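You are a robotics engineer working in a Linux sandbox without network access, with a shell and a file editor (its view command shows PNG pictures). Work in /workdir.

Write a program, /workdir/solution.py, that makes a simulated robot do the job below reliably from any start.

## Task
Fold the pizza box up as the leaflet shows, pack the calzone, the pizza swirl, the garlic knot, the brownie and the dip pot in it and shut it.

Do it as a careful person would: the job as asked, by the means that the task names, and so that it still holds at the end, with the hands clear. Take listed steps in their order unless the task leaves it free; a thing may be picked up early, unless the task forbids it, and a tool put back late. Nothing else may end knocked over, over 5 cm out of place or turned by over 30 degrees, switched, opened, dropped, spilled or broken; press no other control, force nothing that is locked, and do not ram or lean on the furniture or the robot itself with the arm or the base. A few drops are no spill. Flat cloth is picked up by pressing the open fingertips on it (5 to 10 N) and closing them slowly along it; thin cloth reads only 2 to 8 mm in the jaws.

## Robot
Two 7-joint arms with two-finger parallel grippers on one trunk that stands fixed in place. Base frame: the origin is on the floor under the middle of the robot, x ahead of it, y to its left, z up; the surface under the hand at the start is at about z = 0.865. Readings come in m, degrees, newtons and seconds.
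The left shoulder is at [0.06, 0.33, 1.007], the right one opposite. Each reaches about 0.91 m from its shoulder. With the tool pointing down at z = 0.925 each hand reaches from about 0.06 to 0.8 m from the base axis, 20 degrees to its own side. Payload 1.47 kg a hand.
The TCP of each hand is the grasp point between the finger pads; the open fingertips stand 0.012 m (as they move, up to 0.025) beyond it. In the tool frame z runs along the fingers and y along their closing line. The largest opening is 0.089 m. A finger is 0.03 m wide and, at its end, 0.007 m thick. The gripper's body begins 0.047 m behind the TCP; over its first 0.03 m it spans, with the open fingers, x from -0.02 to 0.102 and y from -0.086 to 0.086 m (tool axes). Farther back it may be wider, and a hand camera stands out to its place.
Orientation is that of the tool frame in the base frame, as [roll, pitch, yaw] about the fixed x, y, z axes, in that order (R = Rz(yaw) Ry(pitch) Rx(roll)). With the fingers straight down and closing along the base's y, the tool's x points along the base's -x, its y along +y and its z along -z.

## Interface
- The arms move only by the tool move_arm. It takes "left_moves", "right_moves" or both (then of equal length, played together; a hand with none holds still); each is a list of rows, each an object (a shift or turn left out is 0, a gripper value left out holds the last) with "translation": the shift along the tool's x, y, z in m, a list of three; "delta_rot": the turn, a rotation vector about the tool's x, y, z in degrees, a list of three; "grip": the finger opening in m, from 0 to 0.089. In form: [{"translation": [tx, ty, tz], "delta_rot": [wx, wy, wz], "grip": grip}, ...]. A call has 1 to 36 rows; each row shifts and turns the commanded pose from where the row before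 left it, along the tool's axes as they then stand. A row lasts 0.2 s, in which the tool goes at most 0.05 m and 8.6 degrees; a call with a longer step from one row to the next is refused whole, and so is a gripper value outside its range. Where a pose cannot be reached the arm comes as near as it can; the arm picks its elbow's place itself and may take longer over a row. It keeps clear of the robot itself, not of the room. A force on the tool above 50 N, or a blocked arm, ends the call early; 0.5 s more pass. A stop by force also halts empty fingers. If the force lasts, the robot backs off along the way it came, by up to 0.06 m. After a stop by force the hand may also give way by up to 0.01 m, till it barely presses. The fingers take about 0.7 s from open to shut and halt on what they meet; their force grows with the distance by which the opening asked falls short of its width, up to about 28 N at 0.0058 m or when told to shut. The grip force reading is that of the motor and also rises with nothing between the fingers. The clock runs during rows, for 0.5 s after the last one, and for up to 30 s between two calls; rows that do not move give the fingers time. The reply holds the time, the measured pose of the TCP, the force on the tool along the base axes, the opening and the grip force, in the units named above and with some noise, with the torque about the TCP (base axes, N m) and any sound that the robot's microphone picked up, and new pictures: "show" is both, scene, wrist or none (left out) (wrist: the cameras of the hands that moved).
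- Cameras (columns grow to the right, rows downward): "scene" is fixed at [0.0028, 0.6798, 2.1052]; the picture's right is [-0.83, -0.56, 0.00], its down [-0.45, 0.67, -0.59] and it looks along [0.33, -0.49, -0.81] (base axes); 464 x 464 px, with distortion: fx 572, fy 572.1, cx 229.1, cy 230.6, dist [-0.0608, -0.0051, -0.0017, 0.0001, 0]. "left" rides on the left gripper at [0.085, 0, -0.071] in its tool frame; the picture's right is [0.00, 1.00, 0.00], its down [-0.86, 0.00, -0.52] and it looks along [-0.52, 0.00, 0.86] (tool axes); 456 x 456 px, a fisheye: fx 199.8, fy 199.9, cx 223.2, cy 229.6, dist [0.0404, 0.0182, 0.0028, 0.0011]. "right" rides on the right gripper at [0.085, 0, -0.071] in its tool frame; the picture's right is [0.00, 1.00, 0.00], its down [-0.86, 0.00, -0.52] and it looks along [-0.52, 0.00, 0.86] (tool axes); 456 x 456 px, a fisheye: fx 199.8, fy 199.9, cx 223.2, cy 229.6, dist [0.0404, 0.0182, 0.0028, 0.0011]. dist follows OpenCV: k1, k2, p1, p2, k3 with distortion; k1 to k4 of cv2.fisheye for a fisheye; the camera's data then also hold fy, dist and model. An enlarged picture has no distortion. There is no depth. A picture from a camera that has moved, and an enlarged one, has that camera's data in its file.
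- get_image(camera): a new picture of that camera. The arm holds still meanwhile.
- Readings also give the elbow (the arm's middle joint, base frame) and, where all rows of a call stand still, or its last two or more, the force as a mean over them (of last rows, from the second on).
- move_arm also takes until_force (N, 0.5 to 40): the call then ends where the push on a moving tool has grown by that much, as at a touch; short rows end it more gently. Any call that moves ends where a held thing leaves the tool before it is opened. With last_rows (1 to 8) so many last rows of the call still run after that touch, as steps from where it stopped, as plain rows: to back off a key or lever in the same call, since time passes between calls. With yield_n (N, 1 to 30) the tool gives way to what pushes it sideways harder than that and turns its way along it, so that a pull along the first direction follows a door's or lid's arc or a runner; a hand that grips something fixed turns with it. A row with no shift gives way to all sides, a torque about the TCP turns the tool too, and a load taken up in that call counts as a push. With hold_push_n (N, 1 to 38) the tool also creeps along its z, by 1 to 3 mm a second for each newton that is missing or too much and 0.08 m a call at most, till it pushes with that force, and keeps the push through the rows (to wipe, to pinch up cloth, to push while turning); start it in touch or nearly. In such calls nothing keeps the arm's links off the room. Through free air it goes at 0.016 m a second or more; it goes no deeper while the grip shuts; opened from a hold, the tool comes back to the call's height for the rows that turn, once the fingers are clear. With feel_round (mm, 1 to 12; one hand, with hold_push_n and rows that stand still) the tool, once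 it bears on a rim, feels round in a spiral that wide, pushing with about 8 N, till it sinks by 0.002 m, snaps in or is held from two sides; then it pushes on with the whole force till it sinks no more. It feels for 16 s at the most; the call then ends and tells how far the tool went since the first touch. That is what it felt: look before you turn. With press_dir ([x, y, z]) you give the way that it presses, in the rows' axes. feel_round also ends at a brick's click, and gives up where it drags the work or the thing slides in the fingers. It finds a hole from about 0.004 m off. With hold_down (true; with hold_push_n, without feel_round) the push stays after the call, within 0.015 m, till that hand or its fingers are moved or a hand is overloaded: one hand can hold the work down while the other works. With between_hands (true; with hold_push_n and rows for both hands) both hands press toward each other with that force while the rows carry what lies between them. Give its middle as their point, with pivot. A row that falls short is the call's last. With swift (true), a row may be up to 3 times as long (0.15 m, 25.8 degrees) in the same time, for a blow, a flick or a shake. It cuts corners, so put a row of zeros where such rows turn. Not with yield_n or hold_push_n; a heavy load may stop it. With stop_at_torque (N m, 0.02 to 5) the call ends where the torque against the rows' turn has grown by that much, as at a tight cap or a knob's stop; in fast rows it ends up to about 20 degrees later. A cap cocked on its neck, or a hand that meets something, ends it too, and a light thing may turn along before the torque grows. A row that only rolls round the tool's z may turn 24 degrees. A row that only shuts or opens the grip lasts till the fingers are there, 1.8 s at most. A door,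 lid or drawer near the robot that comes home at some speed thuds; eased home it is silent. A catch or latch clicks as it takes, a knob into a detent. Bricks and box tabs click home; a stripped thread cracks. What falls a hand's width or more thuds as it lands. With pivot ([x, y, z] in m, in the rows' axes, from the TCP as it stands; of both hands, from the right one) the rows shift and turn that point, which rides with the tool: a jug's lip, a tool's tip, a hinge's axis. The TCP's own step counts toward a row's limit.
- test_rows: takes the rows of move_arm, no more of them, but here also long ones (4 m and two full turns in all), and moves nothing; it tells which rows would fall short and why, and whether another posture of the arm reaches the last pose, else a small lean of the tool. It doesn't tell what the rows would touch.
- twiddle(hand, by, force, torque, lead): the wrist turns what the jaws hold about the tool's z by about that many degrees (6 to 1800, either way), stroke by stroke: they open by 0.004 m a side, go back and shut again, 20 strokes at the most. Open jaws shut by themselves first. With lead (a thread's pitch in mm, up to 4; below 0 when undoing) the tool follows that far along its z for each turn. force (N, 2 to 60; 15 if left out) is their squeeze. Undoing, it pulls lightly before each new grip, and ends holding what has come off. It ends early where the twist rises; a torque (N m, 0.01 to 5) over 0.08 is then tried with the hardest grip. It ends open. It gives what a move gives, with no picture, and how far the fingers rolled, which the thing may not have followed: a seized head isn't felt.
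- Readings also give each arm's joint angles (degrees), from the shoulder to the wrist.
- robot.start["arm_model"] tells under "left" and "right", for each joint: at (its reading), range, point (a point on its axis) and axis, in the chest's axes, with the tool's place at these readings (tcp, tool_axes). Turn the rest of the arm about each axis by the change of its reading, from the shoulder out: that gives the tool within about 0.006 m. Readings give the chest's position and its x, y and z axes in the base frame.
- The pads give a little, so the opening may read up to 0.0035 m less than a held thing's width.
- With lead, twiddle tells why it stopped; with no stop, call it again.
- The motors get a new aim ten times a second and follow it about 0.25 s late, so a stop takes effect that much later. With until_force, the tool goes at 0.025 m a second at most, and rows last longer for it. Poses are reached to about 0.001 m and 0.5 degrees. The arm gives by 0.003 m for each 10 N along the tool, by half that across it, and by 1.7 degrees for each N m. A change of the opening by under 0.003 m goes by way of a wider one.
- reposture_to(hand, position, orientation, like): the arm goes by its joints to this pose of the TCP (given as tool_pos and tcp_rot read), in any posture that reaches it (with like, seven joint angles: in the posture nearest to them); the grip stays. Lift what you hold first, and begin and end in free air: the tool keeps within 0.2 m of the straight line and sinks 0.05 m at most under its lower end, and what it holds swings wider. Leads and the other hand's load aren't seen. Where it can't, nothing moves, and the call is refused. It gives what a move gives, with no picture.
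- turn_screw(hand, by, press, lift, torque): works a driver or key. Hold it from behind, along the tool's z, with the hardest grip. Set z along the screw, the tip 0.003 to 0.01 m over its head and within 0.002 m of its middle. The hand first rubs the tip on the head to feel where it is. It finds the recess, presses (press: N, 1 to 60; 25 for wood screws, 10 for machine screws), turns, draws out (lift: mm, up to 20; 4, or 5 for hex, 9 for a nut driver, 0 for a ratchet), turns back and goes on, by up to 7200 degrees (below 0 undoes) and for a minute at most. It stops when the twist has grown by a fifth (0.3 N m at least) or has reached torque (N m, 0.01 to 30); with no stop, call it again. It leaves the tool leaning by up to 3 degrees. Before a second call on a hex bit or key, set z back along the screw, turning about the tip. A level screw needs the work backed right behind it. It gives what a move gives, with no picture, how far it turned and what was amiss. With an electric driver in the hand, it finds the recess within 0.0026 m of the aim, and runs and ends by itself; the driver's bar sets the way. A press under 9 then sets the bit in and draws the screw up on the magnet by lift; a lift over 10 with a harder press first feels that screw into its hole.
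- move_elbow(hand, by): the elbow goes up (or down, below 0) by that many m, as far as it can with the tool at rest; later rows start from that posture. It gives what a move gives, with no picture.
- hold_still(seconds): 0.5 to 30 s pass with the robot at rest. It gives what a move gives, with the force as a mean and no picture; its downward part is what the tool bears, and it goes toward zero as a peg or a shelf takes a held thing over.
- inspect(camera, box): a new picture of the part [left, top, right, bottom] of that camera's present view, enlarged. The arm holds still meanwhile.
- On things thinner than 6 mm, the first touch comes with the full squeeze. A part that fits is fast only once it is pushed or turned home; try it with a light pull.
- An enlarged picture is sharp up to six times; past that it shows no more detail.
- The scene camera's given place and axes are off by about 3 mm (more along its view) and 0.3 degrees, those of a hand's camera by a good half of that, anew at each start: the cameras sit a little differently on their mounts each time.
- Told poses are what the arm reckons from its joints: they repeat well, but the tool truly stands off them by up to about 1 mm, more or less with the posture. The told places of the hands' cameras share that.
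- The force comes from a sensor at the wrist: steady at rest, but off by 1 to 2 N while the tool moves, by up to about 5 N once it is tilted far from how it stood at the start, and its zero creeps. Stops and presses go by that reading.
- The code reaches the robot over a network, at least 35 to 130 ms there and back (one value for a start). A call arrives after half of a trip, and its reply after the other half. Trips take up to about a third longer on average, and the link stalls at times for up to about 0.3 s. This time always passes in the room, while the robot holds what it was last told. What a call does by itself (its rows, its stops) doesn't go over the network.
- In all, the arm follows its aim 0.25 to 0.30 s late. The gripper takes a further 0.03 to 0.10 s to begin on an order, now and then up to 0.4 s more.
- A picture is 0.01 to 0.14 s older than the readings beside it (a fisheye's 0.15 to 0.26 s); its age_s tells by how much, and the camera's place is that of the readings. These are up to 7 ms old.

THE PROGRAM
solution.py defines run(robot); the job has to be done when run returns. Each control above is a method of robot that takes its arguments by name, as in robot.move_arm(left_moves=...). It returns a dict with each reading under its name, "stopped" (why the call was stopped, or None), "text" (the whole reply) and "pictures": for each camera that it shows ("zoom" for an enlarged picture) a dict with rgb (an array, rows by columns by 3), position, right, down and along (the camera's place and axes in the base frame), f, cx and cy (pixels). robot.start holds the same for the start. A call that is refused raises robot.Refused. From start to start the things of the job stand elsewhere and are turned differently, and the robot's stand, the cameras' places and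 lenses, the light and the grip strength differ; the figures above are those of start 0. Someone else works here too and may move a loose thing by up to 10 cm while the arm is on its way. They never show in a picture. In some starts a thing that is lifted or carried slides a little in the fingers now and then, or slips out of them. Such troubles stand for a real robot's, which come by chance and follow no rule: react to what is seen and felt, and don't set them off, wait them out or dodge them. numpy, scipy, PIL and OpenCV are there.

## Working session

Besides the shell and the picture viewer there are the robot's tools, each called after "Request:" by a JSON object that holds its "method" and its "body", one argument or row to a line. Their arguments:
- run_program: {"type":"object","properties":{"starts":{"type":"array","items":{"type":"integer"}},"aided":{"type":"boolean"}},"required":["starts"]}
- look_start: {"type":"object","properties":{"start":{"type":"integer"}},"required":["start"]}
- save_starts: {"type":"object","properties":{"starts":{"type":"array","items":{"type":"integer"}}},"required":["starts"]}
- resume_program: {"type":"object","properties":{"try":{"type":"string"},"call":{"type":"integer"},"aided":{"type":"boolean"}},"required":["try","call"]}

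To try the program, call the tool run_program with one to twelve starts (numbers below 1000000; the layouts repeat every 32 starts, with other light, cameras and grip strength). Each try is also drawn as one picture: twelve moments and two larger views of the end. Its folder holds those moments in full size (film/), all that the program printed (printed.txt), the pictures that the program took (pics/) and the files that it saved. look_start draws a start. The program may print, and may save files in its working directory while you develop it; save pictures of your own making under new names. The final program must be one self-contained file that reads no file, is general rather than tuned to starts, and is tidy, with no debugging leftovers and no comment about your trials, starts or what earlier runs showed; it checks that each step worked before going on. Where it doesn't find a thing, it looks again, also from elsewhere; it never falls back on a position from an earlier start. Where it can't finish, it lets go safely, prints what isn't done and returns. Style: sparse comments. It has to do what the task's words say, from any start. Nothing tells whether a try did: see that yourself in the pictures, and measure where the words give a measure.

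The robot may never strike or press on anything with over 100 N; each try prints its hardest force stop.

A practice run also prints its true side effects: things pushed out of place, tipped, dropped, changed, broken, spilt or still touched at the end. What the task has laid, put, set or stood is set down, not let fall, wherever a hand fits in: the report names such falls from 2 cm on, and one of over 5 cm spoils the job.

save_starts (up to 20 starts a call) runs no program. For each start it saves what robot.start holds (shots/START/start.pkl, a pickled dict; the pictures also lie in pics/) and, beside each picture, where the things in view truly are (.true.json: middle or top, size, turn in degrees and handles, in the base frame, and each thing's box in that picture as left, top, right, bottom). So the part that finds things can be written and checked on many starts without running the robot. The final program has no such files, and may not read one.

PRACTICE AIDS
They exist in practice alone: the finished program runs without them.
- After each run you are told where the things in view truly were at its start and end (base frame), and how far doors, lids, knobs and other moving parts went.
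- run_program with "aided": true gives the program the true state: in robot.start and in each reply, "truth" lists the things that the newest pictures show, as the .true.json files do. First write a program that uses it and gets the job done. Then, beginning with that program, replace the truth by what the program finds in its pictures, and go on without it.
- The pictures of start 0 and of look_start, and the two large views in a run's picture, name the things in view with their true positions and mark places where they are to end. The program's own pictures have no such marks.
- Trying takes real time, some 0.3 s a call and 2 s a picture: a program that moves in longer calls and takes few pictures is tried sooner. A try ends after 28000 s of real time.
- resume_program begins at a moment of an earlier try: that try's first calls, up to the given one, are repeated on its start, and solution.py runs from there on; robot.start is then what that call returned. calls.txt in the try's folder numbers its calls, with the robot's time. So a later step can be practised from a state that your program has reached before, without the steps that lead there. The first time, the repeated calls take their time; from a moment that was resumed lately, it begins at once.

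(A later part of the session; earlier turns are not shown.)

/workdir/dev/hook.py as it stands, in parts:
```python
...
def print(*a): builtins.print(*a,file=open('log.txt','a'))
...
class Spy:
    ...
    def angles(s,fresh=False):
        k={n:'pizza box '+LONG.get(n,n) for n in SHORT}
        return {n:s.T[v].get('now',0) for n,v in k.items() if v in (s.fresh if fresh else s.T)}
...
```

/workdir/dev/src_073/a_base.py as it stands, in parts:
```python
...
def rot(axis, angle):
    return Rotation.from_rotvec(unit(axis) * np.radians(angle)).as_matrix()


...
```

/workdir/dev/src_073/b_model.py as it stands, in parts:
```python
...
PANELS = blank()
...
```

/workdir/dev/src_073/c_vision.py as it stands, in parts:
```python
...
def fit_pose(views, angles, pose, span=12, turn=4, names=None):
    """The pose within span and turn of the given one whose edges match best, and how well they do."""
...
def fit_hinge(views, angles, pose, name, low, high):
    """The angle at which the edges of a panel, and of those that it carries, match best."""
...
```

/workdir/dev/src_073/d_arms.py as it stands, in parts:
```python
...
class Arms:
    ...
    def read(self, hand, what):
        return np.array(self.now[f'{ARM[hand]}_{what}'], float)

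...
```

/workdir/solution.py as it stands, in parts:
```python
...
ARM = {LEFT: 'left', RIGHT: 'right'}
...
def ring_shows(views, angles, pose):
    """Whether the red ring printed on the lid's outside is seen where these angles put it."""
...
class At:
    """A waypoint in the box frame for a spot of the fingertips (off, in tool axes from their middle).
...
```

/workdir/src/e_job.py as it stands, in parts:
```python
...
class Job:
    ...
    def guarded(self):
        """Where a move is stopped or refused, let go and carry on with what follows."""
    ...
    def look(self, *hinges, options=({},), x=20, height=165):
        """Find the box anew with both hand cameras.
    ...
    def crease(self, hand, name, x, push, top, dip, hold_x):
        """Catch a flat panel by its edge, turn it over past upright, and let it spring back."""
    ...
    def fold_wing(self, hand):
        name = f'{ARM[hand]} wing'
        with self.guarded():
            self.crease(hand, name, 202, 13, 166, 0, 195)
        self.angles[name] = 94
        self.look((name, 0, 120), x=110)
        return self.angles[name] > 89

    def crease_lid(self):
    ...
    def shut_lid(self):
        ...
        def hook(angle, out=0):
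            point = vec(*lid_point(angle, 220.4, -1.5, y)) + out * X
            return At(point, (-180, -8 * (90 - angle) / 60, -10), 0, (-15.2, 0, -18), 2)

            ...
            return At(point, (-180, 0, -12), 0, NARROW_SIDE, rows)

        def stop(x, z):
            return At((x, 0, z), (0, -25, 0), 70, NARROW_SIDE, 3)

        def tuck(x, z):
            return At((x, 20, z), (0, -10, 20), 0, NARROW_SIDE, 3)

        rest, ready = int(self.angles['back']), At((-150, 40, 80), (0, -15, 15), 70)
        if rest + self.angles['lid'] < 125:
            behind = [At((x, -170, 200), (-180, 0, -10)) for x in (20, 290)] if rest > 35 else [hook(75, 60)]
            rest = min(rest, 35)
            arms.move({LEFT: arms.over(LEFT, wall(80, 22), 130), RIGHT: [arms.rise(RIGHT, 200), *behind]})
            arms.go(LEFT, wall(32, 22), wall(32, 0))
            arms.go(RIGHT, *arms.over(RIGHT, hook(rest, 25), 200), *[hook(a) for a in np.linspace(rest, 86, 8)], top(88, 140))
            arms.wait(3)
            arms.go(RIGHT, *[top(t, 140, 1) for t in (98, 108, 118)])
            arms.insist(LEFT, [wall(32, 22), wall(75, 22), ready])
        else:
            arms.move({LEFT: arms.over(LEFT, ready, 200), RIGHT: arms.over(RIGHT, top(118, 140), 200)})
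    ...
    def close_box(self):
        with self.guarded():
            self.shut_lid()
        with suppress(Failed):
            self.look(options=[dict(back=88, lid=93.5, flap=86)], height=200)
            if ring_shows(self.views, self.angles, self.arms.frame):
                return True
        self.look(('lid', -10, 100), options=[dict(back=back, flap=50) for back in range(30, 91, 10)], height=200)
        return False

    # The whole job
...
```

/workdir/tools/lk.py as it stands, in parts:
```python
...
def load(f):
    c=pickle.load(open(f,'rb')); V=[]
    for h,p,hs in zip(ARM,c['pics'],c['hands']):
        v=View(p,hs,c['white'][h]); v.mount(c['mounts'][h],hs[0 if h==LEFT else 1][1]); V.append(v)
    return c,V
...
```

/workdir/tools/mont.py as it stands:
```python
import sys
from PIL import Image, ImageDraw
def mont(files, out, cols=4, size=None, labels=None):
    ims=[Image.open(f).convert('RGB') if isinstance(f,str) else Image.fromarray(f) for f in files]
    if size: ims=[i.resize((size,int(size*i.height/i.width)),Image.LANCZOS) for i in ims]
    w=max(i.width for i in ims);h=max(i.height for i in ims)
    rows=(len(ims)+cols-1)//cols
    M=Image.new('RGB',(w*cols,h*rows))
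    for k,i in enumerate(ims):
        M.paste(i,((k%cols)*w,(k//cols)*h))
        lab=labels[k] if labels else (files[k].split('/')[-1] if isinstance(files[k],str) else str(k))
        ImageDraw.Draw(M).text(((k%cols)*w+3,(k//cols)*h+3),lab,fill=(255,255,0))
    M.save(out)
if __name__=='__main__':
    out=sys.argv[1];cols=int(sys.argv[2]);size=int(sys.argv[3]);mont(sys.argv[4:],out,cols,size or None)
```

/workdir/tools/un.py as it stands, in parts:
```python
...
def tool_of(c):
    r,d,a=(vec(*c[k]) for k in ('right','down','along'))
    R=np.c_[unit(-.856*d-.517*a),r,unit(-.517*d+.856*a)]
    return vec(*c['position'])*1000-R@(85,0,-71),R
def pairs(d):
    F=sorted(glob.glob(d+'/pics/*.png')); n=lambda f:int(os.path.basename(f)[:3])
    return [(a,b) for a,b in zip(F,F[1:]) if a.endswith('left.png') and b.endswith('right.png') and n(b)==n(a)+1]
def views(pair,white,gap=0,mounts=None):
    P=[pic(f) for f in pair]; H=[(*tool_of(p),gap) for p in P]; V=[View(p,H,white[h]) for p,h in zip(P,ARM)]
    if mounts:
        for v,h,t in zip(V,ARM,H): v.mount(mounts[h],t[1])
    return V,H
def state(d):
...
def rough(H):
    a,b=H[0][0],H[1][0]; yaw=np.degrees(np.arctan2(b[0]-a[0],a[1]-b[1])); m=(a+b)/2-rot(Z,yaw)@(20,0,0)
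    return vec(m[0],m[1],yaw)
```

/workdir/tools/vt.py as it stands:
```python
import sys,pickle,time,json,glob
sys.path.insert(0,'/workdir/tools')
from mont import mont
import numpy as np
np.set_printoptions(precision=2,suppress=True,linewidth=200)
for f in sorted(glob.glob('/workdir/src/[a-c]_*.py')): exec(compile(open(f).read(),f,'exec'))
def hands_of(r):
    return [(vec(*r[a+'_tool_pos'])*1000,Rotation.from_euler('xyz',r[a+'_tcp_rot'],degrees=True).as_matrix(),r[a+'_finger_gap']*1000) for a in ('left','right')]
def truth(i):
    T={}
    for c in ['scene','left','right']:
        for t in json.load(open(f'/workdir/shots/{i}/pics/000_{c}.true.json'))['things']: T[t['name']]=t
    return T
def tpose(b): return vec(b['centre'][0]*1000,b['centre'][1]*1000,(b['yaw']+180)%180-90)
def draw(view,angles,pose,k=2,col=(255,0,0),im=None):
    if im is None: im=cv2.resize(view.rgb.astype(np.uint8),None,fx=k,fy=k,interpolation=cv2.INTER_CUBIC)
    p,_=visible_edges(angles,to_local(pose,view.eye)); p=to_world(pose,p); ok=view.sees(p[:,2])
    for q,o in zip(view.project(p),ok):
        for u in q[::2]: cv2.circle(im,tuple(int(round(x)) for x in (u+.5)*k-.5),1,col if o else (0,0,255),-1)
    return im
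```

View /tmp/m.png

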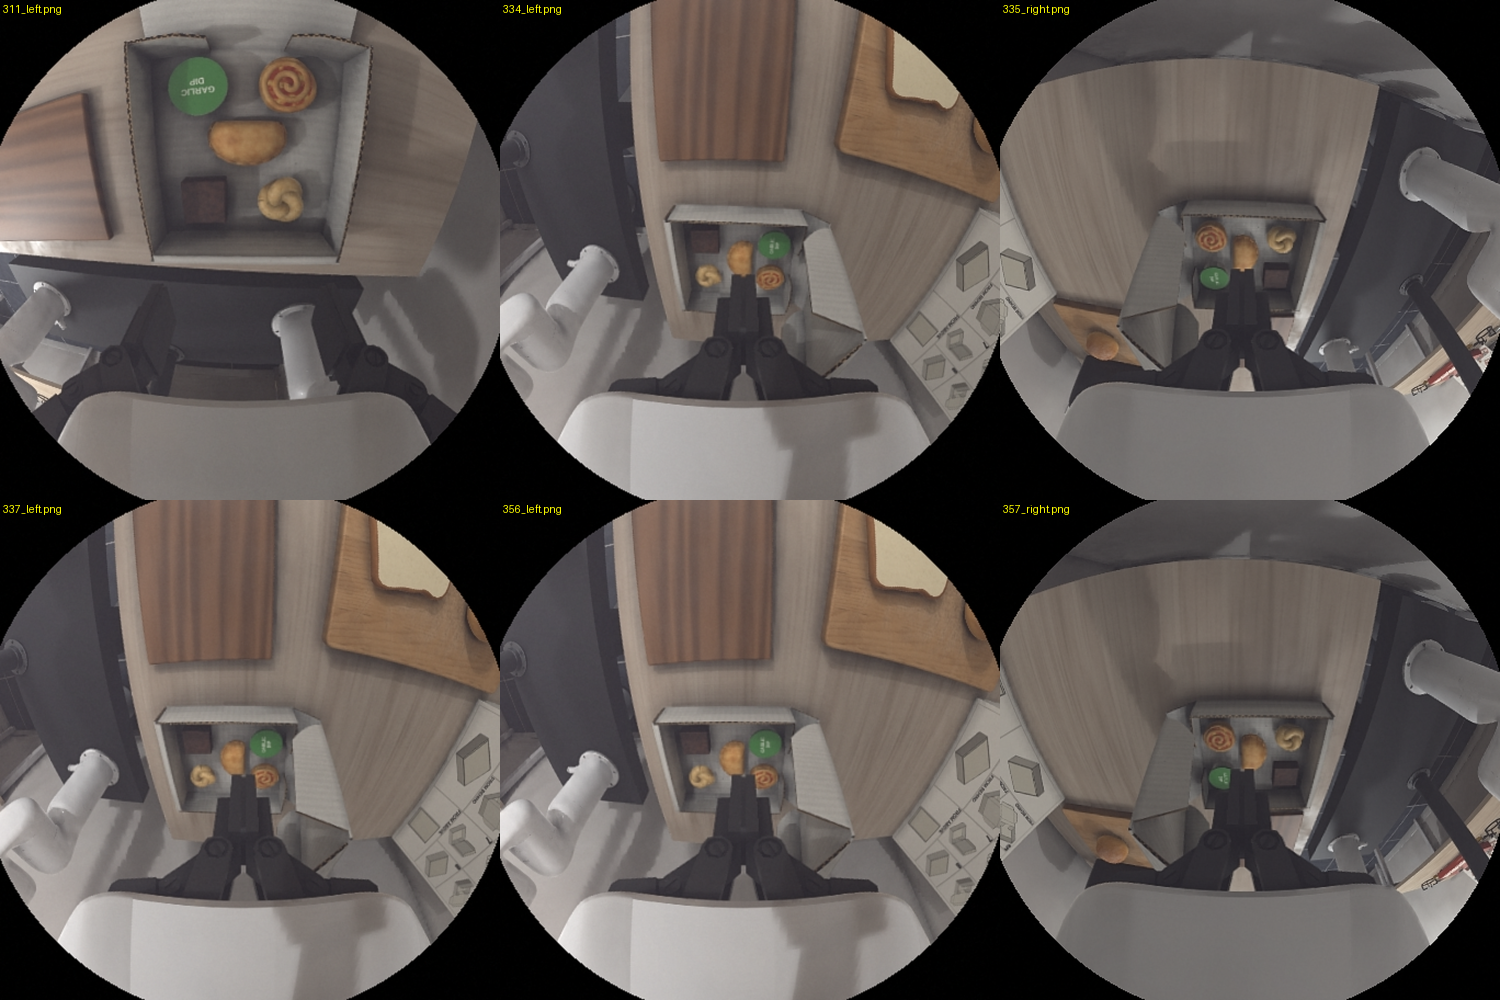

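```bash
cd /workdir && cat > /tmp/a.py <<'E'
exec(open('/workdir/tools/un.py').read())
import sys
d='runs/074_start166'; S=state(d); P=pairs(d)
print([os.path.basename(a)[:3] for a,b in P])
base={'left side':90,'right side':90,'front':89,'rim':84,'inner':95,'left wing':94,'right wing':94,'flap':50}
base.update({f'{s} {e} ear':89 for s in ('left','right') for e in ('front','back')})
known=set(PANELS)-{'back','lid','flap','left wing','right wing'}
ims=[]
for pair in P:
    n=int(os.path.basename(pair[0])[:3])
    if n not in map(int,sys.argv[1:]): continue
    V,H=views(pair,S['white'],0,S['mounts']); f=rough(H)
    A={**base,'back':35,'lid':30}
    pose=fit_pose(V,A,f,14,3.5,known)[0]
    res=[]
    for back in range(0,91,10):
        A={**base,'back':back}
        A['lid']=fit_hinge(V,A,pose,'lid',-10,100)
        p,m=fit_pose(V,A,pose,3,1)
        res.append((m,back,A['lid']))
    print(n,pose,[(round(m,2),b,l) for m,b,l in res])
    m,b,l=max(res); A={**base,'back':b,'lid':l}
    for _ in range(2):
        A['back']=fit_hinge(V,A,pose,'back',A['back']-6,A['back']+6); A['lid']=fit_hinge(V,A,pose,'lid',A['lid']-8,A['lid']+8)
    for k,lo,hi in (('flap',0,100),('left wing',60,120),('right wing',60,120),('left side',70,110),('right side',70,110)): A[k]=fit_hinge(V,A,pose,k,lo,hi)
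    print({k:A[k] for k in ('back','lid','flap','left wing','right wing','left side','right side')})
    ims+=[draw(v,A,pose)[250:750,200:750] for v in V]
mont(ims,f'/tmp/o{sys.argv[1]}.png',2)
E
python3 /tmp/a.py 337 & sleep 8; python3 /tmp/a.py 380; wait; python3 tools/mont.py /tmp/m.png 3 464 $(ls runs/074_start166/film/* | tail -6); ls runs/074_start166/film
```

```text
['001', '008', '024', '034', '050', '067', '083', '099', '108', '113', '129', '143', '157', '165', '182', '334', '337', '356', '359', '377', '380', '398', '401', '420', '423']
337 [ 439.75 -178.03    1.69] [(np.float64(0.39), 0, np.float64(17.5)), (np.float64(0.47), 10, np.float64(97.5)), (np.float64(0.5), 20, np.float64(93.0)), (np.float64(0.51), 30, np.float64(82.5)), (np.float64(0.53), 40, np.float64(62.0)), (np.float64(0.6), 50, np.float64(49.0)), (np.float64(0.56), 60, np.float64(35.5)), (np.float64(0.53), 70, np.float64(22.0)), (np.float64(0.56), 80, np.float64(101.5)), (np.float64(0.6), 90, np.float64(89.0))]
{'back': np.float64(95.5), 'lid': np.float64(86.0), 'flap': np.float64(57.0), 'left wing': np.float64(115.5), 'right wing': np.float64(116.0), 'left side': np.float64(91.5), 'right side': np.float64(90.5)}
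['001', '008', '024', '034', '050', '067', '083', '099', '108', '113', '129', '143', '157', '165', '182', '334', '337', '356', '359', '377', '380', '398', '401', '420', '423']
380 [ 447.95 -155.95   13.69] [(np.float64(0.5), 0, np.float64(66.5)), (np.float64(0.53), 10, np.float64(55.0)), (np.float64(0.63), 20, np.float64(41.5)), (np.float64(0.53), 30, np.float64(26.0)), (np.float64(0.5), 40, np.float64(8.5)), (np.float64(0.52), 50, np.float64(88.5)), (np.float64(0.5), 60, np.float64(40.0)), (np.float64(0.45), 70, np.float64(100.5)), (np.float64(0.56), 80, np.float64(100.0)), (np.float64(0.58), 90, np.float64(89.0))]
{'back': np.float64(20.0), 'lid': np.float64(41.5), 'flap': np.float64(86.5), 'left wing': np.float64(87.0), 'right wing': np.float64(94.0), 'left side': np.float64(91.5), 'right side': np.float64(90.5)}
00_0s.png
01_45s.png
02_88s.png
03_124s.png
04_160s.png
05_200s.png
06_281s.png
07_362s.png
08_449s.png
09_556s.png
10_773s.png
11_865s.png
```

View /tmp/o337.png

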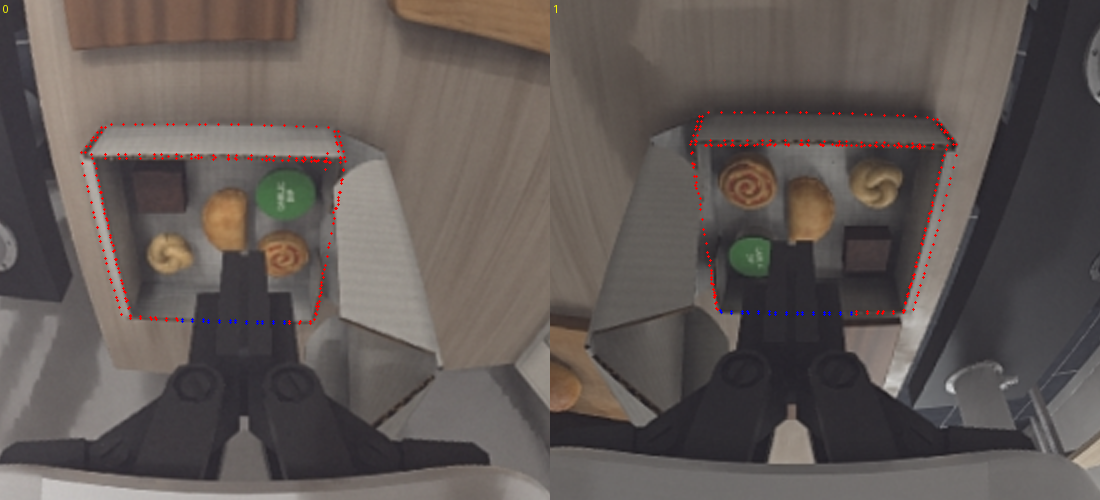

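```bash
cd /workdir && cat > /tmp/b.py <<'E'
exec(open('/workdir/tools/un.py').read())
import sys
d=sys.argv[1]; S=state(d); P=pairs(d)
base={'left side':90,'right side':90,'front':89,'rim':84,'inner':95,'left wing':94,'right wing':94,'flap':50}
base.update({f'{s} {e} ear':89 for s in ('left','right') for e in ('front','back')})
known=set(PANELS)-{'back','lid','flap','left wing','right wing'}
ims=[]
for spec in sys.argv[2:]:
    n,back,lid,dx=map(int,spec.split(','))
    pair=[p for p in P if int(os.path.basename(p[0])[:3])==n][0]
    V,H=views(pair,S['white'],0,S['mounts']); f=rough(H); f[0]-=dx
    A={**base,'back':back,'lid':lid,'flap':50*(back>0)}
    pose=fit_pose(V,A,f,14,3.5,known)[0]
    if back:
      for _ in range(2):
        A['back']=fit_hinge(V,A,pose,'back',A['back']-8,A['back']+8); A['lid']=fit_hinge(V,A,pose,'lid',A['lid']-8,A['lid']+8)
    for k,lo,hi in (('flap',0,100),('left wing',60,120),('right wing',60,120),('left side',70,110),('right side',70,110)): A[k]=fit_hinge(V,A,pose,k,lo,hi)
    print(n,pose,{k:float(A[k]) for k in ('back','lid','flap','left wing','right wing','left side','right side')})
    ims+=[draw(v,A,pose)[250:750,200:750] for v in V]
mont(ims,f'/tmp/o{sys.argv[2][:3]}.png',2)
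E
python3 /tmp/b.py runs/074_start166 143,0,0,90 157,0,0,90 165,0,0,0 & python3 /tmp/b.py runs/074_start166 182,30,0,0 337,50,49,0 359,50,49,0; wait;  sed -n '85,160p' runs/074_start166/calls.txt | awk '{printf "%s:%s:%s  ", $1,$2,substr($4,1,4)} END{print ""}'
```

```text
143 [ 435.78 -171.43    1.34] {'back': 0.0, 'lid': 0.0, 'flap': -1.5, 'left wing': 103.0, 'right wing': 102.5, 'left side': 91.0, 'right side': 93.5}
157 [ 437.03 -168.89   -0.68] {'back': 0.0, 'lid': 0.0, 'flap': -1.5, 'left wing': 89.5, 'right wing': 103.0, 'left side': 91.5, 'right side': 91.0}
165 [ 435.72 -173.91    1.06] {'back': 0.0, 'lid': 0.0, 'flap': -1.0, 'left wing': 91.5, 'right wing': 101.0, 'left side': 91.0, 'right side': 90.5}
182 [ 429.17 -179.07    3.68] {'back': 26.5, 'lid': 0.5, 'flap': 52.0, 'left wing': 90.0, 'right wing': 102.5, 'left side': 90.5, 'right side': 90.5}
337 [ 439.75 -178.03    1.69] {'back': 50.5, 'lid': 49.0, 'flap': -1.5, 'left wing': 82.0, 'right wing': 99.5, 'left side': 91.5, 'right side': 90.5}
359 [ 437.39 -177.12    1.64] {'back': 49.0, 'lid': 49.0, 'flap': 100.0, 'left wing': 86.0, 'right wing': 99.5, 'left side': 92.0, 'right side': 90.5}
85:225.3:get_  86:227.5:move  87:231.3:move  88:233.0:move  89:233.1:get_  90:233.2:get_  91:236.6:move  92:238.0:move  93:245.1:move  94:249.1:move  95:252.9:move  96:260.2:move  97:262.6:move  98:265.2:move  99:266.8:move  100:267.8:move  101:270.0:move  102:270.0:get_  103:270.1:get_  104:277.1:move  105:278.5:move  106:279.7:move  107:281.2:move  108:287.4:move  109:292.9:move  110:301.5:hold  111:306.7:move  112:307.6:move  113:309.9:move  114:310.0:get_  115:310.0:get_  116:313.1:move  117:314.5:move  118:315.8:move  119:317.3:move  120:323.5:move  121:329.1:move  122:337.7:hold  123:342.9:move  124:343.9:move  125:346.1:move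  126:346.1:get_  127:346.2:get_  128:350.7:move  129:353.4:move  130:359.6:move  131:362.1:move  132:365.8:move  133:365.9:get_  134:365.9:get_  135:370.4:move  136:371.8:move  137:372.8:repo  138:375.8:move  139:380.4:move  140:381.4:move  141:384.9:move  142:388.3:move  143:392.9:move  144:399.5:hold  145:403.0:move  146:407.2:move  147:411.0:move  148:411.0:get_  149:411.1:get_  150:415.6:move  151:418.8:move  152:418.8:get_  153:420.3:move  154:422.6:move  155:422.7:get_  156:424.9:move  157:425.0:get_  158:426.4:move  159:428.5:move  160:430.5:move  
```

View /tmp/o182.png

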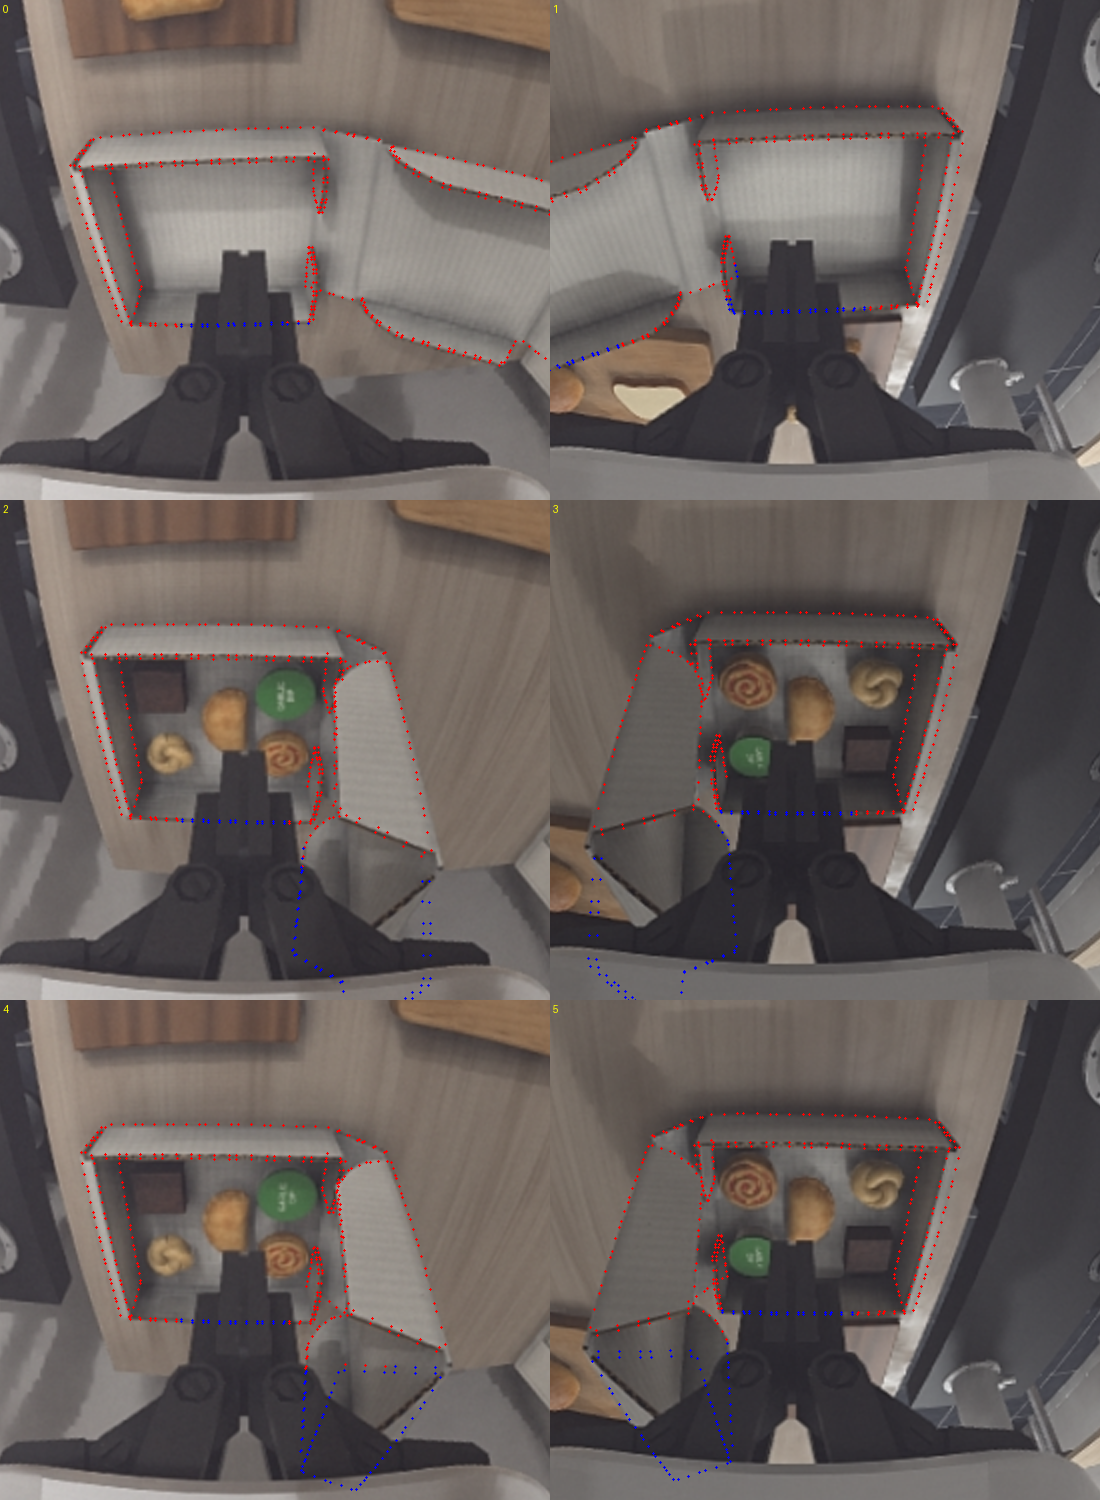

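```bash
cd /workdir && cat > /tmp/c.py <<'E'
exec(open('/workdir/tools/un.py').read())
import sys
base={'left side':90,'right side':90,'front':89,'rim':84,'inner':95,'left wing':94,'right wing':94}
base.update({f'{s} {e} ear':89 for s in ('left','right') for e in ('front','back')})
known=set(PANELS)-{'left wing','right wing'}
for d in sys.argv[1:]:
    S=state(d); P=pairs(d)
    n=lambda p:int(os.path.basename(p[0])[:3])
    # the two wing looks stand 90 mm further along the box than the ones before
    xs=[rough([tool_of(json.load(open(f[:-4]+'.json'))) for f in p])[0] for p in P]
    k=max(i for i in range(6,min(len(P),16)) if xs[i]-xs[i-1]>70 and xs[i+1]-xs[i-1]>60)
    out=[]
    for pair in P[k:k+2]:
        V,H=views(pair,S['white'],0,S['mounts']); f=rough(H); f[:2]-=(rot(Z,f[2])@(90,0,0))[:2]
        A=dict(base); pose,m=fit_pose(V,A,f,14,3.5,known)
        out.append((n(pair),np.round(pose-f,1).tolist(),[float(fit_hinge(V,A,pose,w,60,120)) for w in ('right wing','left wing')]))
    print(d[-3:],np.round(pose),out[0][2][0],out[1][2],out[0][1],out[1][1],flush=True)
E
(timeout 150 python3 /tmp/c.py runs/073_start1* > /tmp/c1.txt 2>&1 &  timeout 150 python3 /tmp/c.py runs/074_start1* > /tmp/c2.txt 2>&1; wait); cat /tmp/c1.txt /tmp/c2.txt
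```

```text
148 [ 404. -221.   -1.] 97.5 [97.0, 95.5] [0.0, 2.6, 0.1] [1.3, 3.5, -1.2]
149 [ 437. -215.   -2.] 98.5 [98.0, 95.5] [0.0, -0.4, 0.1] [1.3, 2.2, -1.3]
150 [ 405. -172.   -1.] 98.5 [98.0, 95.0] [0.4, 0.0, 0.3] [2.2, 1.3, -1.2]
151 [ 437. -264.   -2.] 97.5 [97.5, 94.5] [1.3, 0.4, -0.4] [3.5, 6.1, -2.9]
152 [ 437. -149.   -1.] 98.0 [98.5, 95.5] [0.0, 0.0, 0.3] [0.9, 3.9, -1.6]
153 [ 439. -141.   -1.] 99.0 [98.0, 94.0] [0.9, 1.3, 0.3] [2.2, 2.6, -1.3]
154 [ 405. -170.   -2.] 100.0 [100.5, 94.0] [-0.4, 0.4, 0.0] [1.3, 0.9, -1.2]
155 [ 439. -212.   -2.] 100.5 [101.0, 95.5] [2.2, 2.6, -0.3] [2.2, 5.7, -1.6]
156 [ 438. -223.   -1.] 99.0 [99.5, 67.5] [-0.4, -0.9, 0.1] [2.2, 1.8, -1.5]
157 [ 437. -171.   -1.] 98.5 [96.5, 93.5] [0.4, -2.2, 0.9] [2.2, 2.6, -1.5]
158 [ 489. -183.   -3.] 98.5 [98.0, 95.0] [2.2, -0.9, -0.1] [2.6, 3.9, -2.3]
159 [438. -94.  -1.] 100.5 [99.5, 93.5] [1.3, -1.8, 0.6] [3.1, 1.8, -1.6]
160 [ 438. -145.   -0.] 98.0 [97.5, 96.5] [0.9, 1.8, 0.3] [1.3, 2.6, -0.9]
161 [ 436. -143.   -1.] 99.5 [98.5, 96.0] [1.8, -0.4, 0.4] [1.3, 2.6, -1.0]
162 [ 405. -172.   -1.] 99.0 [98.5, 94.5] [0.9, 0.0, 0.1] [1.8, 1.3, -1.0]
163 [ 439. -169.   -1.] 99.0 [98.5, 94.5] [0.4, -0.4, 0.7] [1.3, 1.3, -1.2]
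164 [ 440. -171.   -1.] 97.0 [96.0, 95.5] [1.8, 0.4, 0.3] [2.6, 3.1, -1.5]
165 [405. -94.  -1.] 99.0 [98.5, 94.5] [1.3, 0.0, 0.6] [2.2, 2.2, -1.3]
166 [ 437. -169.   -1.] 103.0 [101.5, 91.0] [-0.4, 0.0, 0.1] [2.2, 3.1, -1.7]
167 [ 405. -143.   -1.] 99.0 [98.0, 95.0] [1.3, -0.4, 0.6] [1.3, 2.2, -0.9]
168 [ 407. -141.   -1.] 95.5 [97.0, 98.0] [0.4, 0.0, 0.4] [2.2, 0.9, -1.0]
169 [437. -92.  -1.] 97.5 [97.0, 94.0] [0.9, -2.6, 1.3] [1.8, 1.3, -1.3]
170 [ 403. -171.   -1.] 100.0 [99.0, 94.5] [0.9, -0.9, 0.6] [0.9, 3.1, -1.5]
171 [ 440. -184.   -2.] 98.0 [98.0, 96.0] [1.8, 1.3, 0.1] [2.6, 5.2, -2.2]
```

```bash
cd /workdir && python3 - <<'E'
p='src/e_job.py'
s=open(p).read()
def rep(old,new):
    global s
    assert s.count(old)==1, old
    s=s.replace(old,new)
rep("""        name = f'{ARM[hand]} wing'
        with self.guarded():
            self.crease(hand, name, 202, 13, 166, 0, 195)
        self.angles[name] = 94
        self.look((name, 0, 120), x=110)
        return self.angles[name] > 89
""","""        \"\"\"A wing has to lean inward, or it comes down on the side wall; a weak crease is pressed deeper.\"\"\"
        name = f'{ARM[hand]} wing'
        for enough in (92, 89):
            dip = 3 if self.angles.get(name, 0) > 80 else 0
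            with self.guarded():
                self.crease(hand, name, 202, 13, 166, dip, 195)
            self.angles[name] = 94
            self.look((name, 0, 120), x=110)
            if self.angles[name] > enough:
                return True
        return False
""")
rep("""        rest, ready = int(self.angles['back']), At((-150, 40, 80), (0, -15, 15), 70)
        if rest + self.angles['lid'] < 125:
            behind = [At((x, -170, 200), (-180, 0, -10)) for x in (20, 290)] if rest > 35 else [hook(75, 60)]
""","""        rest, bend, ready = int(self.angles['back']), self.angles['lid'], At((-150, 40, 80), (0, -15, 15), 70)
        if rest + bend < 125:
            behind = [At((x, -170, 200), (-180, 0, -10)) for x in (20, 290)] if rest > 35 or bend > 15 else [hook(75, 60)]
""")
rep("""        self.look(('lid', -10, 100), options=[dict(back=back, flap=50) for back in range(30, 91, 10)], height=200)
        return False
""","""        # The walls of an open box look much like a lid that is nearly down; only the ring tells them apart.
        for most in (100, 60):
            self.look(('lid', -10, most), options=[dict(back=back, flap=50) for back in range(20, most, 10)], height=200)
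            if self.angles['back'] + self.angles['lid'] < 125 or ring_shows(self.views, self.angles, self.arms.frame):
                break
        return False
""")
open(p,'w').write(s)
E
./mk final && diff dev/solution_073.py solution.py
```

```text
1017a1018
>         """A wing has to lean inward, or it comes down on the side wall; a weak crease is pressed deeper."""
1019,1023c1020,1028
<         with self.guarded():
<             self.crease(hand, name, 202, 13, 166, 0, 195)
<         self.angles[name] = 94
<         self.look((name, 0, 120), x=110)
<         return self.angles[name] > 89
---
>         for enough in (92, 89):
>             dip = 3 if self.angles.get(name, 0) > 80 else 0
>             with self.guarded():
>                 self.crease(hand, name, 202, 13, 166, dip, 195)
>             self.angles[name] = 94
>             self.look((name, 0, 120), x=110)
>             if self.angles[name] > enough:
>                 return True
>         return False
1371,1373c1376,1378
<         rest, ready = int(self.angles['back']), At((-150, 40, 80), (0, -15, 15), 70)
<         if rest + self.angles['lid'] < 125:
<             behind = [At((x, -170, 200), (-180, 0, -10)) for x in (20, 290)] if rest > 35 else [hook(75, 60)]
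---
>         rest, bend, ready = int(self.angles['back']), self.angles['lid'], At((-150, 40, 80), (0, -15, 15), 70)
>         if rest + bend < 125:
>             behind = [At((x, -170, 200), (-180, 0, -10)) for x in (20, 290)] if rest > 35 or bend > 15 else [hook(75, 60)]
1405c1410,1414
<         self.look(('lid', -10, 100), options=[dict(back=back, flap=50) for back in range(30, 91, 10)], height=200)
---
>         # The walls of an open box look much like a lid that is nearly down; only the ring tells them apart.
>         for most in (100, 60):
>             self.look(('lid', -10, most), options=[dict(back=back, flap=50) for back in range(20, most, 10)], height=200)
>             if self.angles['back'] + self.angles['lid'] < 125 or ring_shows(self.views, self.angles, self.arms.frame):
>                 break
```

Request:
{"method": "run_program", "body": {
  "starts": [166,172,173,174,175,176,177,178,179,180,181,182]
}}

```text
start 166: the program ran to its end; ended at 656 s after 304 calls; force stops 0; side effects: none; picture: runs/075_start166/film.png
truly, at the start (base frame, m): pizza box middle [0.528, -0.212, 0.866], turned -83.0 degrees; calzone middle [0.407, 0.019, 0.888], turned -173.0 degrees; pizza box inside top [0.53, -0.212, 0.868], turned -83.0 degrees; pizza swirl middle [0.358, 0.171, 0.886], turned 97.0 degrees; garlic knot middle [0.44, 0.173, 0.888], turned 97.0 degrees; brownie middle [0.444, 0.095, 0.887], turned 97.0 degrees; dip pot middle [0.362, 0.091, 0.888], turned 97.0 degrees; pizza box inner wall middle [0.359, -0.232, 0.866], turned to 0.0 degrees (shut 90.0, open 0.0); serving board middle [0.404, 0.093, 0.871], turned 93.0 degrees; pizza box wall top middle [0.386, -0.229, 0.866], turned to -0.0 degrees (shut 90.0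, open 0.0); pizza box front wall middle [0.413, -0.226, 0.866], turned to -0.0 degrees (shut 90.0, open 0.0); pizza box left front ear middle [0.399, -0.117, 0.866], turned to -0.0 degrees (shut 90.0, open 0.0); pizza box right front ear middle [0.425, -0.336, 0.866], turned to -0.0 degrees (shut 90.0, open 0.0); pizza box left side middle [0.515, -0.102, 0.866], turned to 0.0 degrees (shut 90.0, open 0.0); pizza box right side middle [0.541, -0.322, 0.866], turned to 0.0 degrees (shut 90.0, open 0.0); slice of bread middle [0.645, 0.14, 0.893], turned -80.0 degrees
truly, at the end (base frame, m): pizza box right lid wing middle [0.437, -0.262, 0.893], turned to 97.9 degrees (shut 90.0, open 0.0); pizza box right side middle [0.432, -0.269, 0.891], turned to 89.7 degrees (shut 90.0, open 0.0); pizza box left lid wing middle [0.434, -0.103, 0.893], turned to 98.0 degrees (shut 90.0, open 0.0); pizza box left side middle [0.43, -0.096, 0.891], turned to 90.2 degrees (shut 90.0, open 0.0); pizza box lid middle [0.438, -0.182, 0.912], turned to 94.4 degrees (shut 90.0, open 0.0); pizza box wall top middle [0.342, -0.184, 0.915], turned to 87.2 degrees (shut 90.0, open 0.0); pizza box back wall middle [0.524, -0.181, 0.891], turned to 87.5 degrees (shut 90.0, open 0.0); pizza box inner wall middle [0.346, -0.184, 0.891], turned to 92.0 degrees (shut 90.0, open 0.0); pizza box front wall middle [0.339, -0.184, 0.891], turned to 89.4 degrees (shut 90.0, open 0.0); serving board middle [0.404, 0.093, 0.871], turned 93.0 degrees; slice of bread middle [0.645, 0.14, 0.893], turned -80.0 degrees; wooden board middle [0.735, 0.12, 0.876], turned -2.0 degrees; bread roll middle [0.795, 0.11, 0.91]
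truly, parts that move: pizza box inner wall turns from 90 (shut) to 0 (open) degrees: 0 at the start, 0 to 109.2 on the way, 92 at the end; pizza box wall top turns from 90 (shut) to 0 (open) degrees: -0 at the start, -0 to 91.1 on the way, 87.2 at the end; pizza box front wall turns from 90 (shut) to 0 (open) degrees: -0 at the start, -0 to 90.4 on the way, 89.4 at the end; pizza box left front ear turns from 90 (shut) to 0 (open) degrees: -0 at the start, -67.4 to 158 on the way, 89.6 at the end; pizza box right front ear turns from 90 (shut) to 0 (open) degrees: -0 at the start, -73.5 to 159.8 on the way, 89.6 at the end; pizza box left side turns from 90 (shut) to 0 (open) degrees: 0 at the start, 0 to 157.5 on the way, 90.2 at the end; pizza box right side turns from 90 (shut) to 0 (open) degrees: 0 at the start, 0 to 159.3 on the way, 89.7 at the end; pizza box left back ear turns from 90 (shut) to 0 (open) degrees: 0 at the start, -67.4 to 155.6 on the way, 89.4 at the end
The box is folded, packed and shut.

start 172: the program ran to its end; ended at 608 s after 273 calls; force stops 0; side effects: none; picture: runs/075_start172/film.png
truly, at the start (base frame, m): pizza box middle [0.551, -0.32, 0.866], turned -75.0 degrees; calzone middle [0.5, 0.069, 0.888], turned 19.0 degrees; pizza box inside top [0.552, -0.32, 0.868], turned -75.0 degrees; pizza swirl middle [0.58, -0.068, 0.886], turned -71.0 degrees; garlic knot middle [0.501, -0.088, 0.888], turned -71.0 degrees; brownie middle [0.48, -0.012, 0.887], turned -71.0 degrees; dip pot middle [0.56, 0.009, 0.888], turned -71.0 degrees; serving board middle [0.519, -0.002, 0.871], turned -75.0 degrees; pizza box left front ear middle [0.409, -0.243, 0.866], turned to -0.0 degrees (shut 90.0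, open 0.0); pizza box inner wall middle [0.386, -0.363, 0.866], turned to -0.0 degrees (shut 90.0, open 0.0); pizza box wall top middle [0.412, -0.356, 0.866], turned to -0.0 degrees (shut 90.0, open 0.0); pizza box front wall middle [0.439, -0.349, 0.866], turned to -0.0 degrees (shut 90.0, open 0.0); pizza box left side middle [0.523, -0.213, 0.866], turned to 0.0 degrees (shut 90.0, open 0.0); pizza box right front ear middle [0.465, -0.457, 0.866], turned to -0.0 degrees (shut 90.0, open 0.0); pizza box left back ear middle [0.634, -0.184, 0.866], turned to 0.0 degrees (shut 90.0, open 0.0); slice of bread middle [0.745, 0.09, 0.893], turned -80.0 degrees
truly, at the end (base frame, m): pizza box left lid wing middle [0.501, -0.174, 0.893], turned to 95.4 degrees (shut 90.0, open 0.0); pizza box right lid wing middle [0.497, -0.335, 0.893], turned to 93.6 degrees (shut 90.0, open 0.0); pizza box left side middle [0.497, -0.168, 0.891], turned to 90.4 degrees (shut 90.0, open 0.0); pizza box right side middle [0.493, -0.341, 0.891], turned to 89.5 degrees (shut 90.0, open 0.0); pizza box lid middle [0.502, -0.254, 0.912], turned to 94.0 degrees (shut 90.0, open 0.0); pizza box wall top middle [0.406, -0.252, 0.915], turned to 81.9 degrees (shut 90.0, open 0.0); pizza box back wall middle [0.587, -0.256, 0.891], turned to 87.5 degrees (shut 90.0, open 0.0); pizza box inner wall middle [0.41, -0.253, 0.892], turned to 97.2 degrees (shut 90.0, open 0.0); pizza box front wall middle [0.403, -0.252, 0.891], turned to 89.5 degrees (shut 90.0, open 0.0); serving board middle [0.519, -0.002, 0.871], turned -75.0 degrees; slice of bread middle [0.745, 0.09, 0.893], turned -80.0 degrees; wooden board middle [0.835, 0.07, 0.876], turned -2.0 degrees
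truly, parts that move: pizza box left front ear turns from 90 (shut) to 0 (open) degrees: -0 at the start, -54.9 to 162.6 on the way, 89.6 at the end; pizza box inner wall turns from 90 (shut) to 0 (open) degrees: -0 at the start, -0 to 109.5 on the way, 97.2 at the end; pizza box wall top turns from 90 (shut) to 0 (open) degrees: -0 at the start, -0 to 93 on the way, 81.9 at the end; pizza box front wall turns from 90 (shut) to 0 (open) degrees: -0 at the start, -0 to 90.5 on the way, 89.5 at the end; pizza box left side turns from 90 (shut) to 0 (open) degrees: 0 at the start, 0 to 153.7 on the way, 90.4 at the end; pizza box right front ear turns from 90 (shut) to 0 (open) degrees: -0 at the start, -68.2 to 158.1 on the way, 89.6 at the end; pizza box left back ear turns from 90 (shut) to 0 (open) degrees: 0 at the start, -54.9 to 168.6 on the way, 89.4 at the end; pizza box right side turns from 90 (shut) to 0 (open) degrees: 0 at the start, 0 to 157.7 on the way, 89.5 at the end
The box is folded, packed and shut.

start 173: the program ran to its end; ended at 605 s after 270 calls; force stops 0; side effects: none; picture: runs/075_start173/film.png
truly, at the start (base frame, m): pizza box middle [0.508, -0.215, 0.866], turned -75.0 degrees; calzone middle [0.466, 0.183, 0.888], turned 9.0 degrees; pizza box inside top [0.509, -0.214, 0.868], turned -75.0 degrees; pizza swirl middle [0.521, 0.034, 0.886], turned -81.0 degrees; garlic knot middle [0.439, 0.029, 0.888], turned -81.0 degrees; brownie middle [0.432, 0.106, 0.887], turned -81.0 degrees; dip pot middle [0.514, 0.113, 0.888], turned -81.0 degrees; pizza box left front ear middle [0.366, -0.138, 0.866], turned to -0.0 degrees (shut 90.0, open 0.0); pizza box left side middle [0.479, -0.108, 0.866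], turned to 0.0 degrees (shut 90.0, open 0.0); pizza box front wall middle [0.396, -0.244, 0.866], turned to -0.0 degrees (shut 90.0, open 0.0); pizza box wall top middle [0.369, -0.252, 0.866], turned to -0.0 degrees (shut 90.0, open 0.0); pizza box inner wall middle [0.343, -0.258, 0.866], turned to -0.0 degrees (shut 90.0, open 0.0); serving board middle [0.472, 0.11, 0.871], turned -85.0 degrees; pizza box left back ear middle [0.59, -0.078, 0.866], turned to 0.0 degrees (shut 90.0, open 0.0); pizza box right front ear middle [0.423, -0.352, 0.866], turned to -0.0 degrees (shut 90.0, open 0.0); pizza box right side middle [0.536, -0.322, 0.866], turned to 0.0 degrees (shut 90.0, open 0.0)
truly, at the end (base frame, m): pizza box right lid wing middle [0.445, -0.262, 0.893], turned to 94.8 degrees (shut 90.0, open 0.0); pizza box left lid wing middle [0.448, -0.1, 0.893], turned to 93.4 degrees (shut 90.0, open 0.0); pizza box right side middle [0.44, -0.267, 0.891], turned to 91.3 degrees (shut 90.0, open 0.0); pizza box left side middle [0.444, -0.095, 0.891], turned to 90.4 degrees (shut 90.0, open 0.0); pizza box lid middle [0.449, -0.181, 0.912], turned to 94.2 degrees (shut 90.0, open 0.0); pizza box wall top middle [0.354, -0.179, 0.915], turned to 82.3 degrees (shut 90.0, open 0.0); pizza box back wall middle [0.535, -0.183, 0.891], turned to 87.5 degrees (shut 90.0, open 0.0); pizza box lid flap middle [0.362, -0.179, 0.89], turned to 85.5 degrees (shut 90.0, open 0.0); pizza box inner wall middle [0.358, -0.179, 0.892], turned to 96.8 degrees (shut 90.0, open 0.0); pizza box front wall middle [0.35, -0.179, 0.891], turned to 89.5 degrees (shut 90.0, open 0.0); serving board middle [0.472, 0.11, 0.871], turned -85.0 degrees; slice of bread middle [0.695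, 0.19, 0.893], turned -80.0 degrees
truly, parts that move: pizza box left front ear turns from 90 (shut) to 0 (open) degrees: -0 at the start, -67.8 to 156.5 on the way, 89.6 at the end; pizza box left side turns from 90 (shut) to 0 (open) degrees: 0 at the start, 0 to 157.6 on the way, 90.4 at the end; pizza box front wall turns from 90 (shut) to 0 (open) degrees: -0 at the start, -0 to 90.5 on the way, 89.5 at the end; pizza box wall top turns from 90 (shut) to 0 (open) degrees: -0 at the start, -0 to 92.3 on the way, 82.3 at the end; pizza box inner wall turns from 90 (shut) to 0 (open) degrees: -0 at the start, -0 to 109.4 on the way, 96.8 at the end; pizza box left back ear turns from 90 (shut) to 0 (open) degrees: 0 at the start, -67.8 to 154.2 on the way, 89.4 at the end; pizza box right front ear turns from 90 (shut) to 0 (open) degrees: -0 at the start, -70 to 157.3 on the way, 89.6 at the end; pizza box right side turns from 90 (shut) to 0 (open) degrees: 0 at the start, 0 to 158.2 on the way, 91.3 at the end
The box is folded, packed and shut.

start 174: the program ran to its end; ended at 607 s after 280 calls; force stops 0; side effects: none; picture: runs/075_start174/film.png
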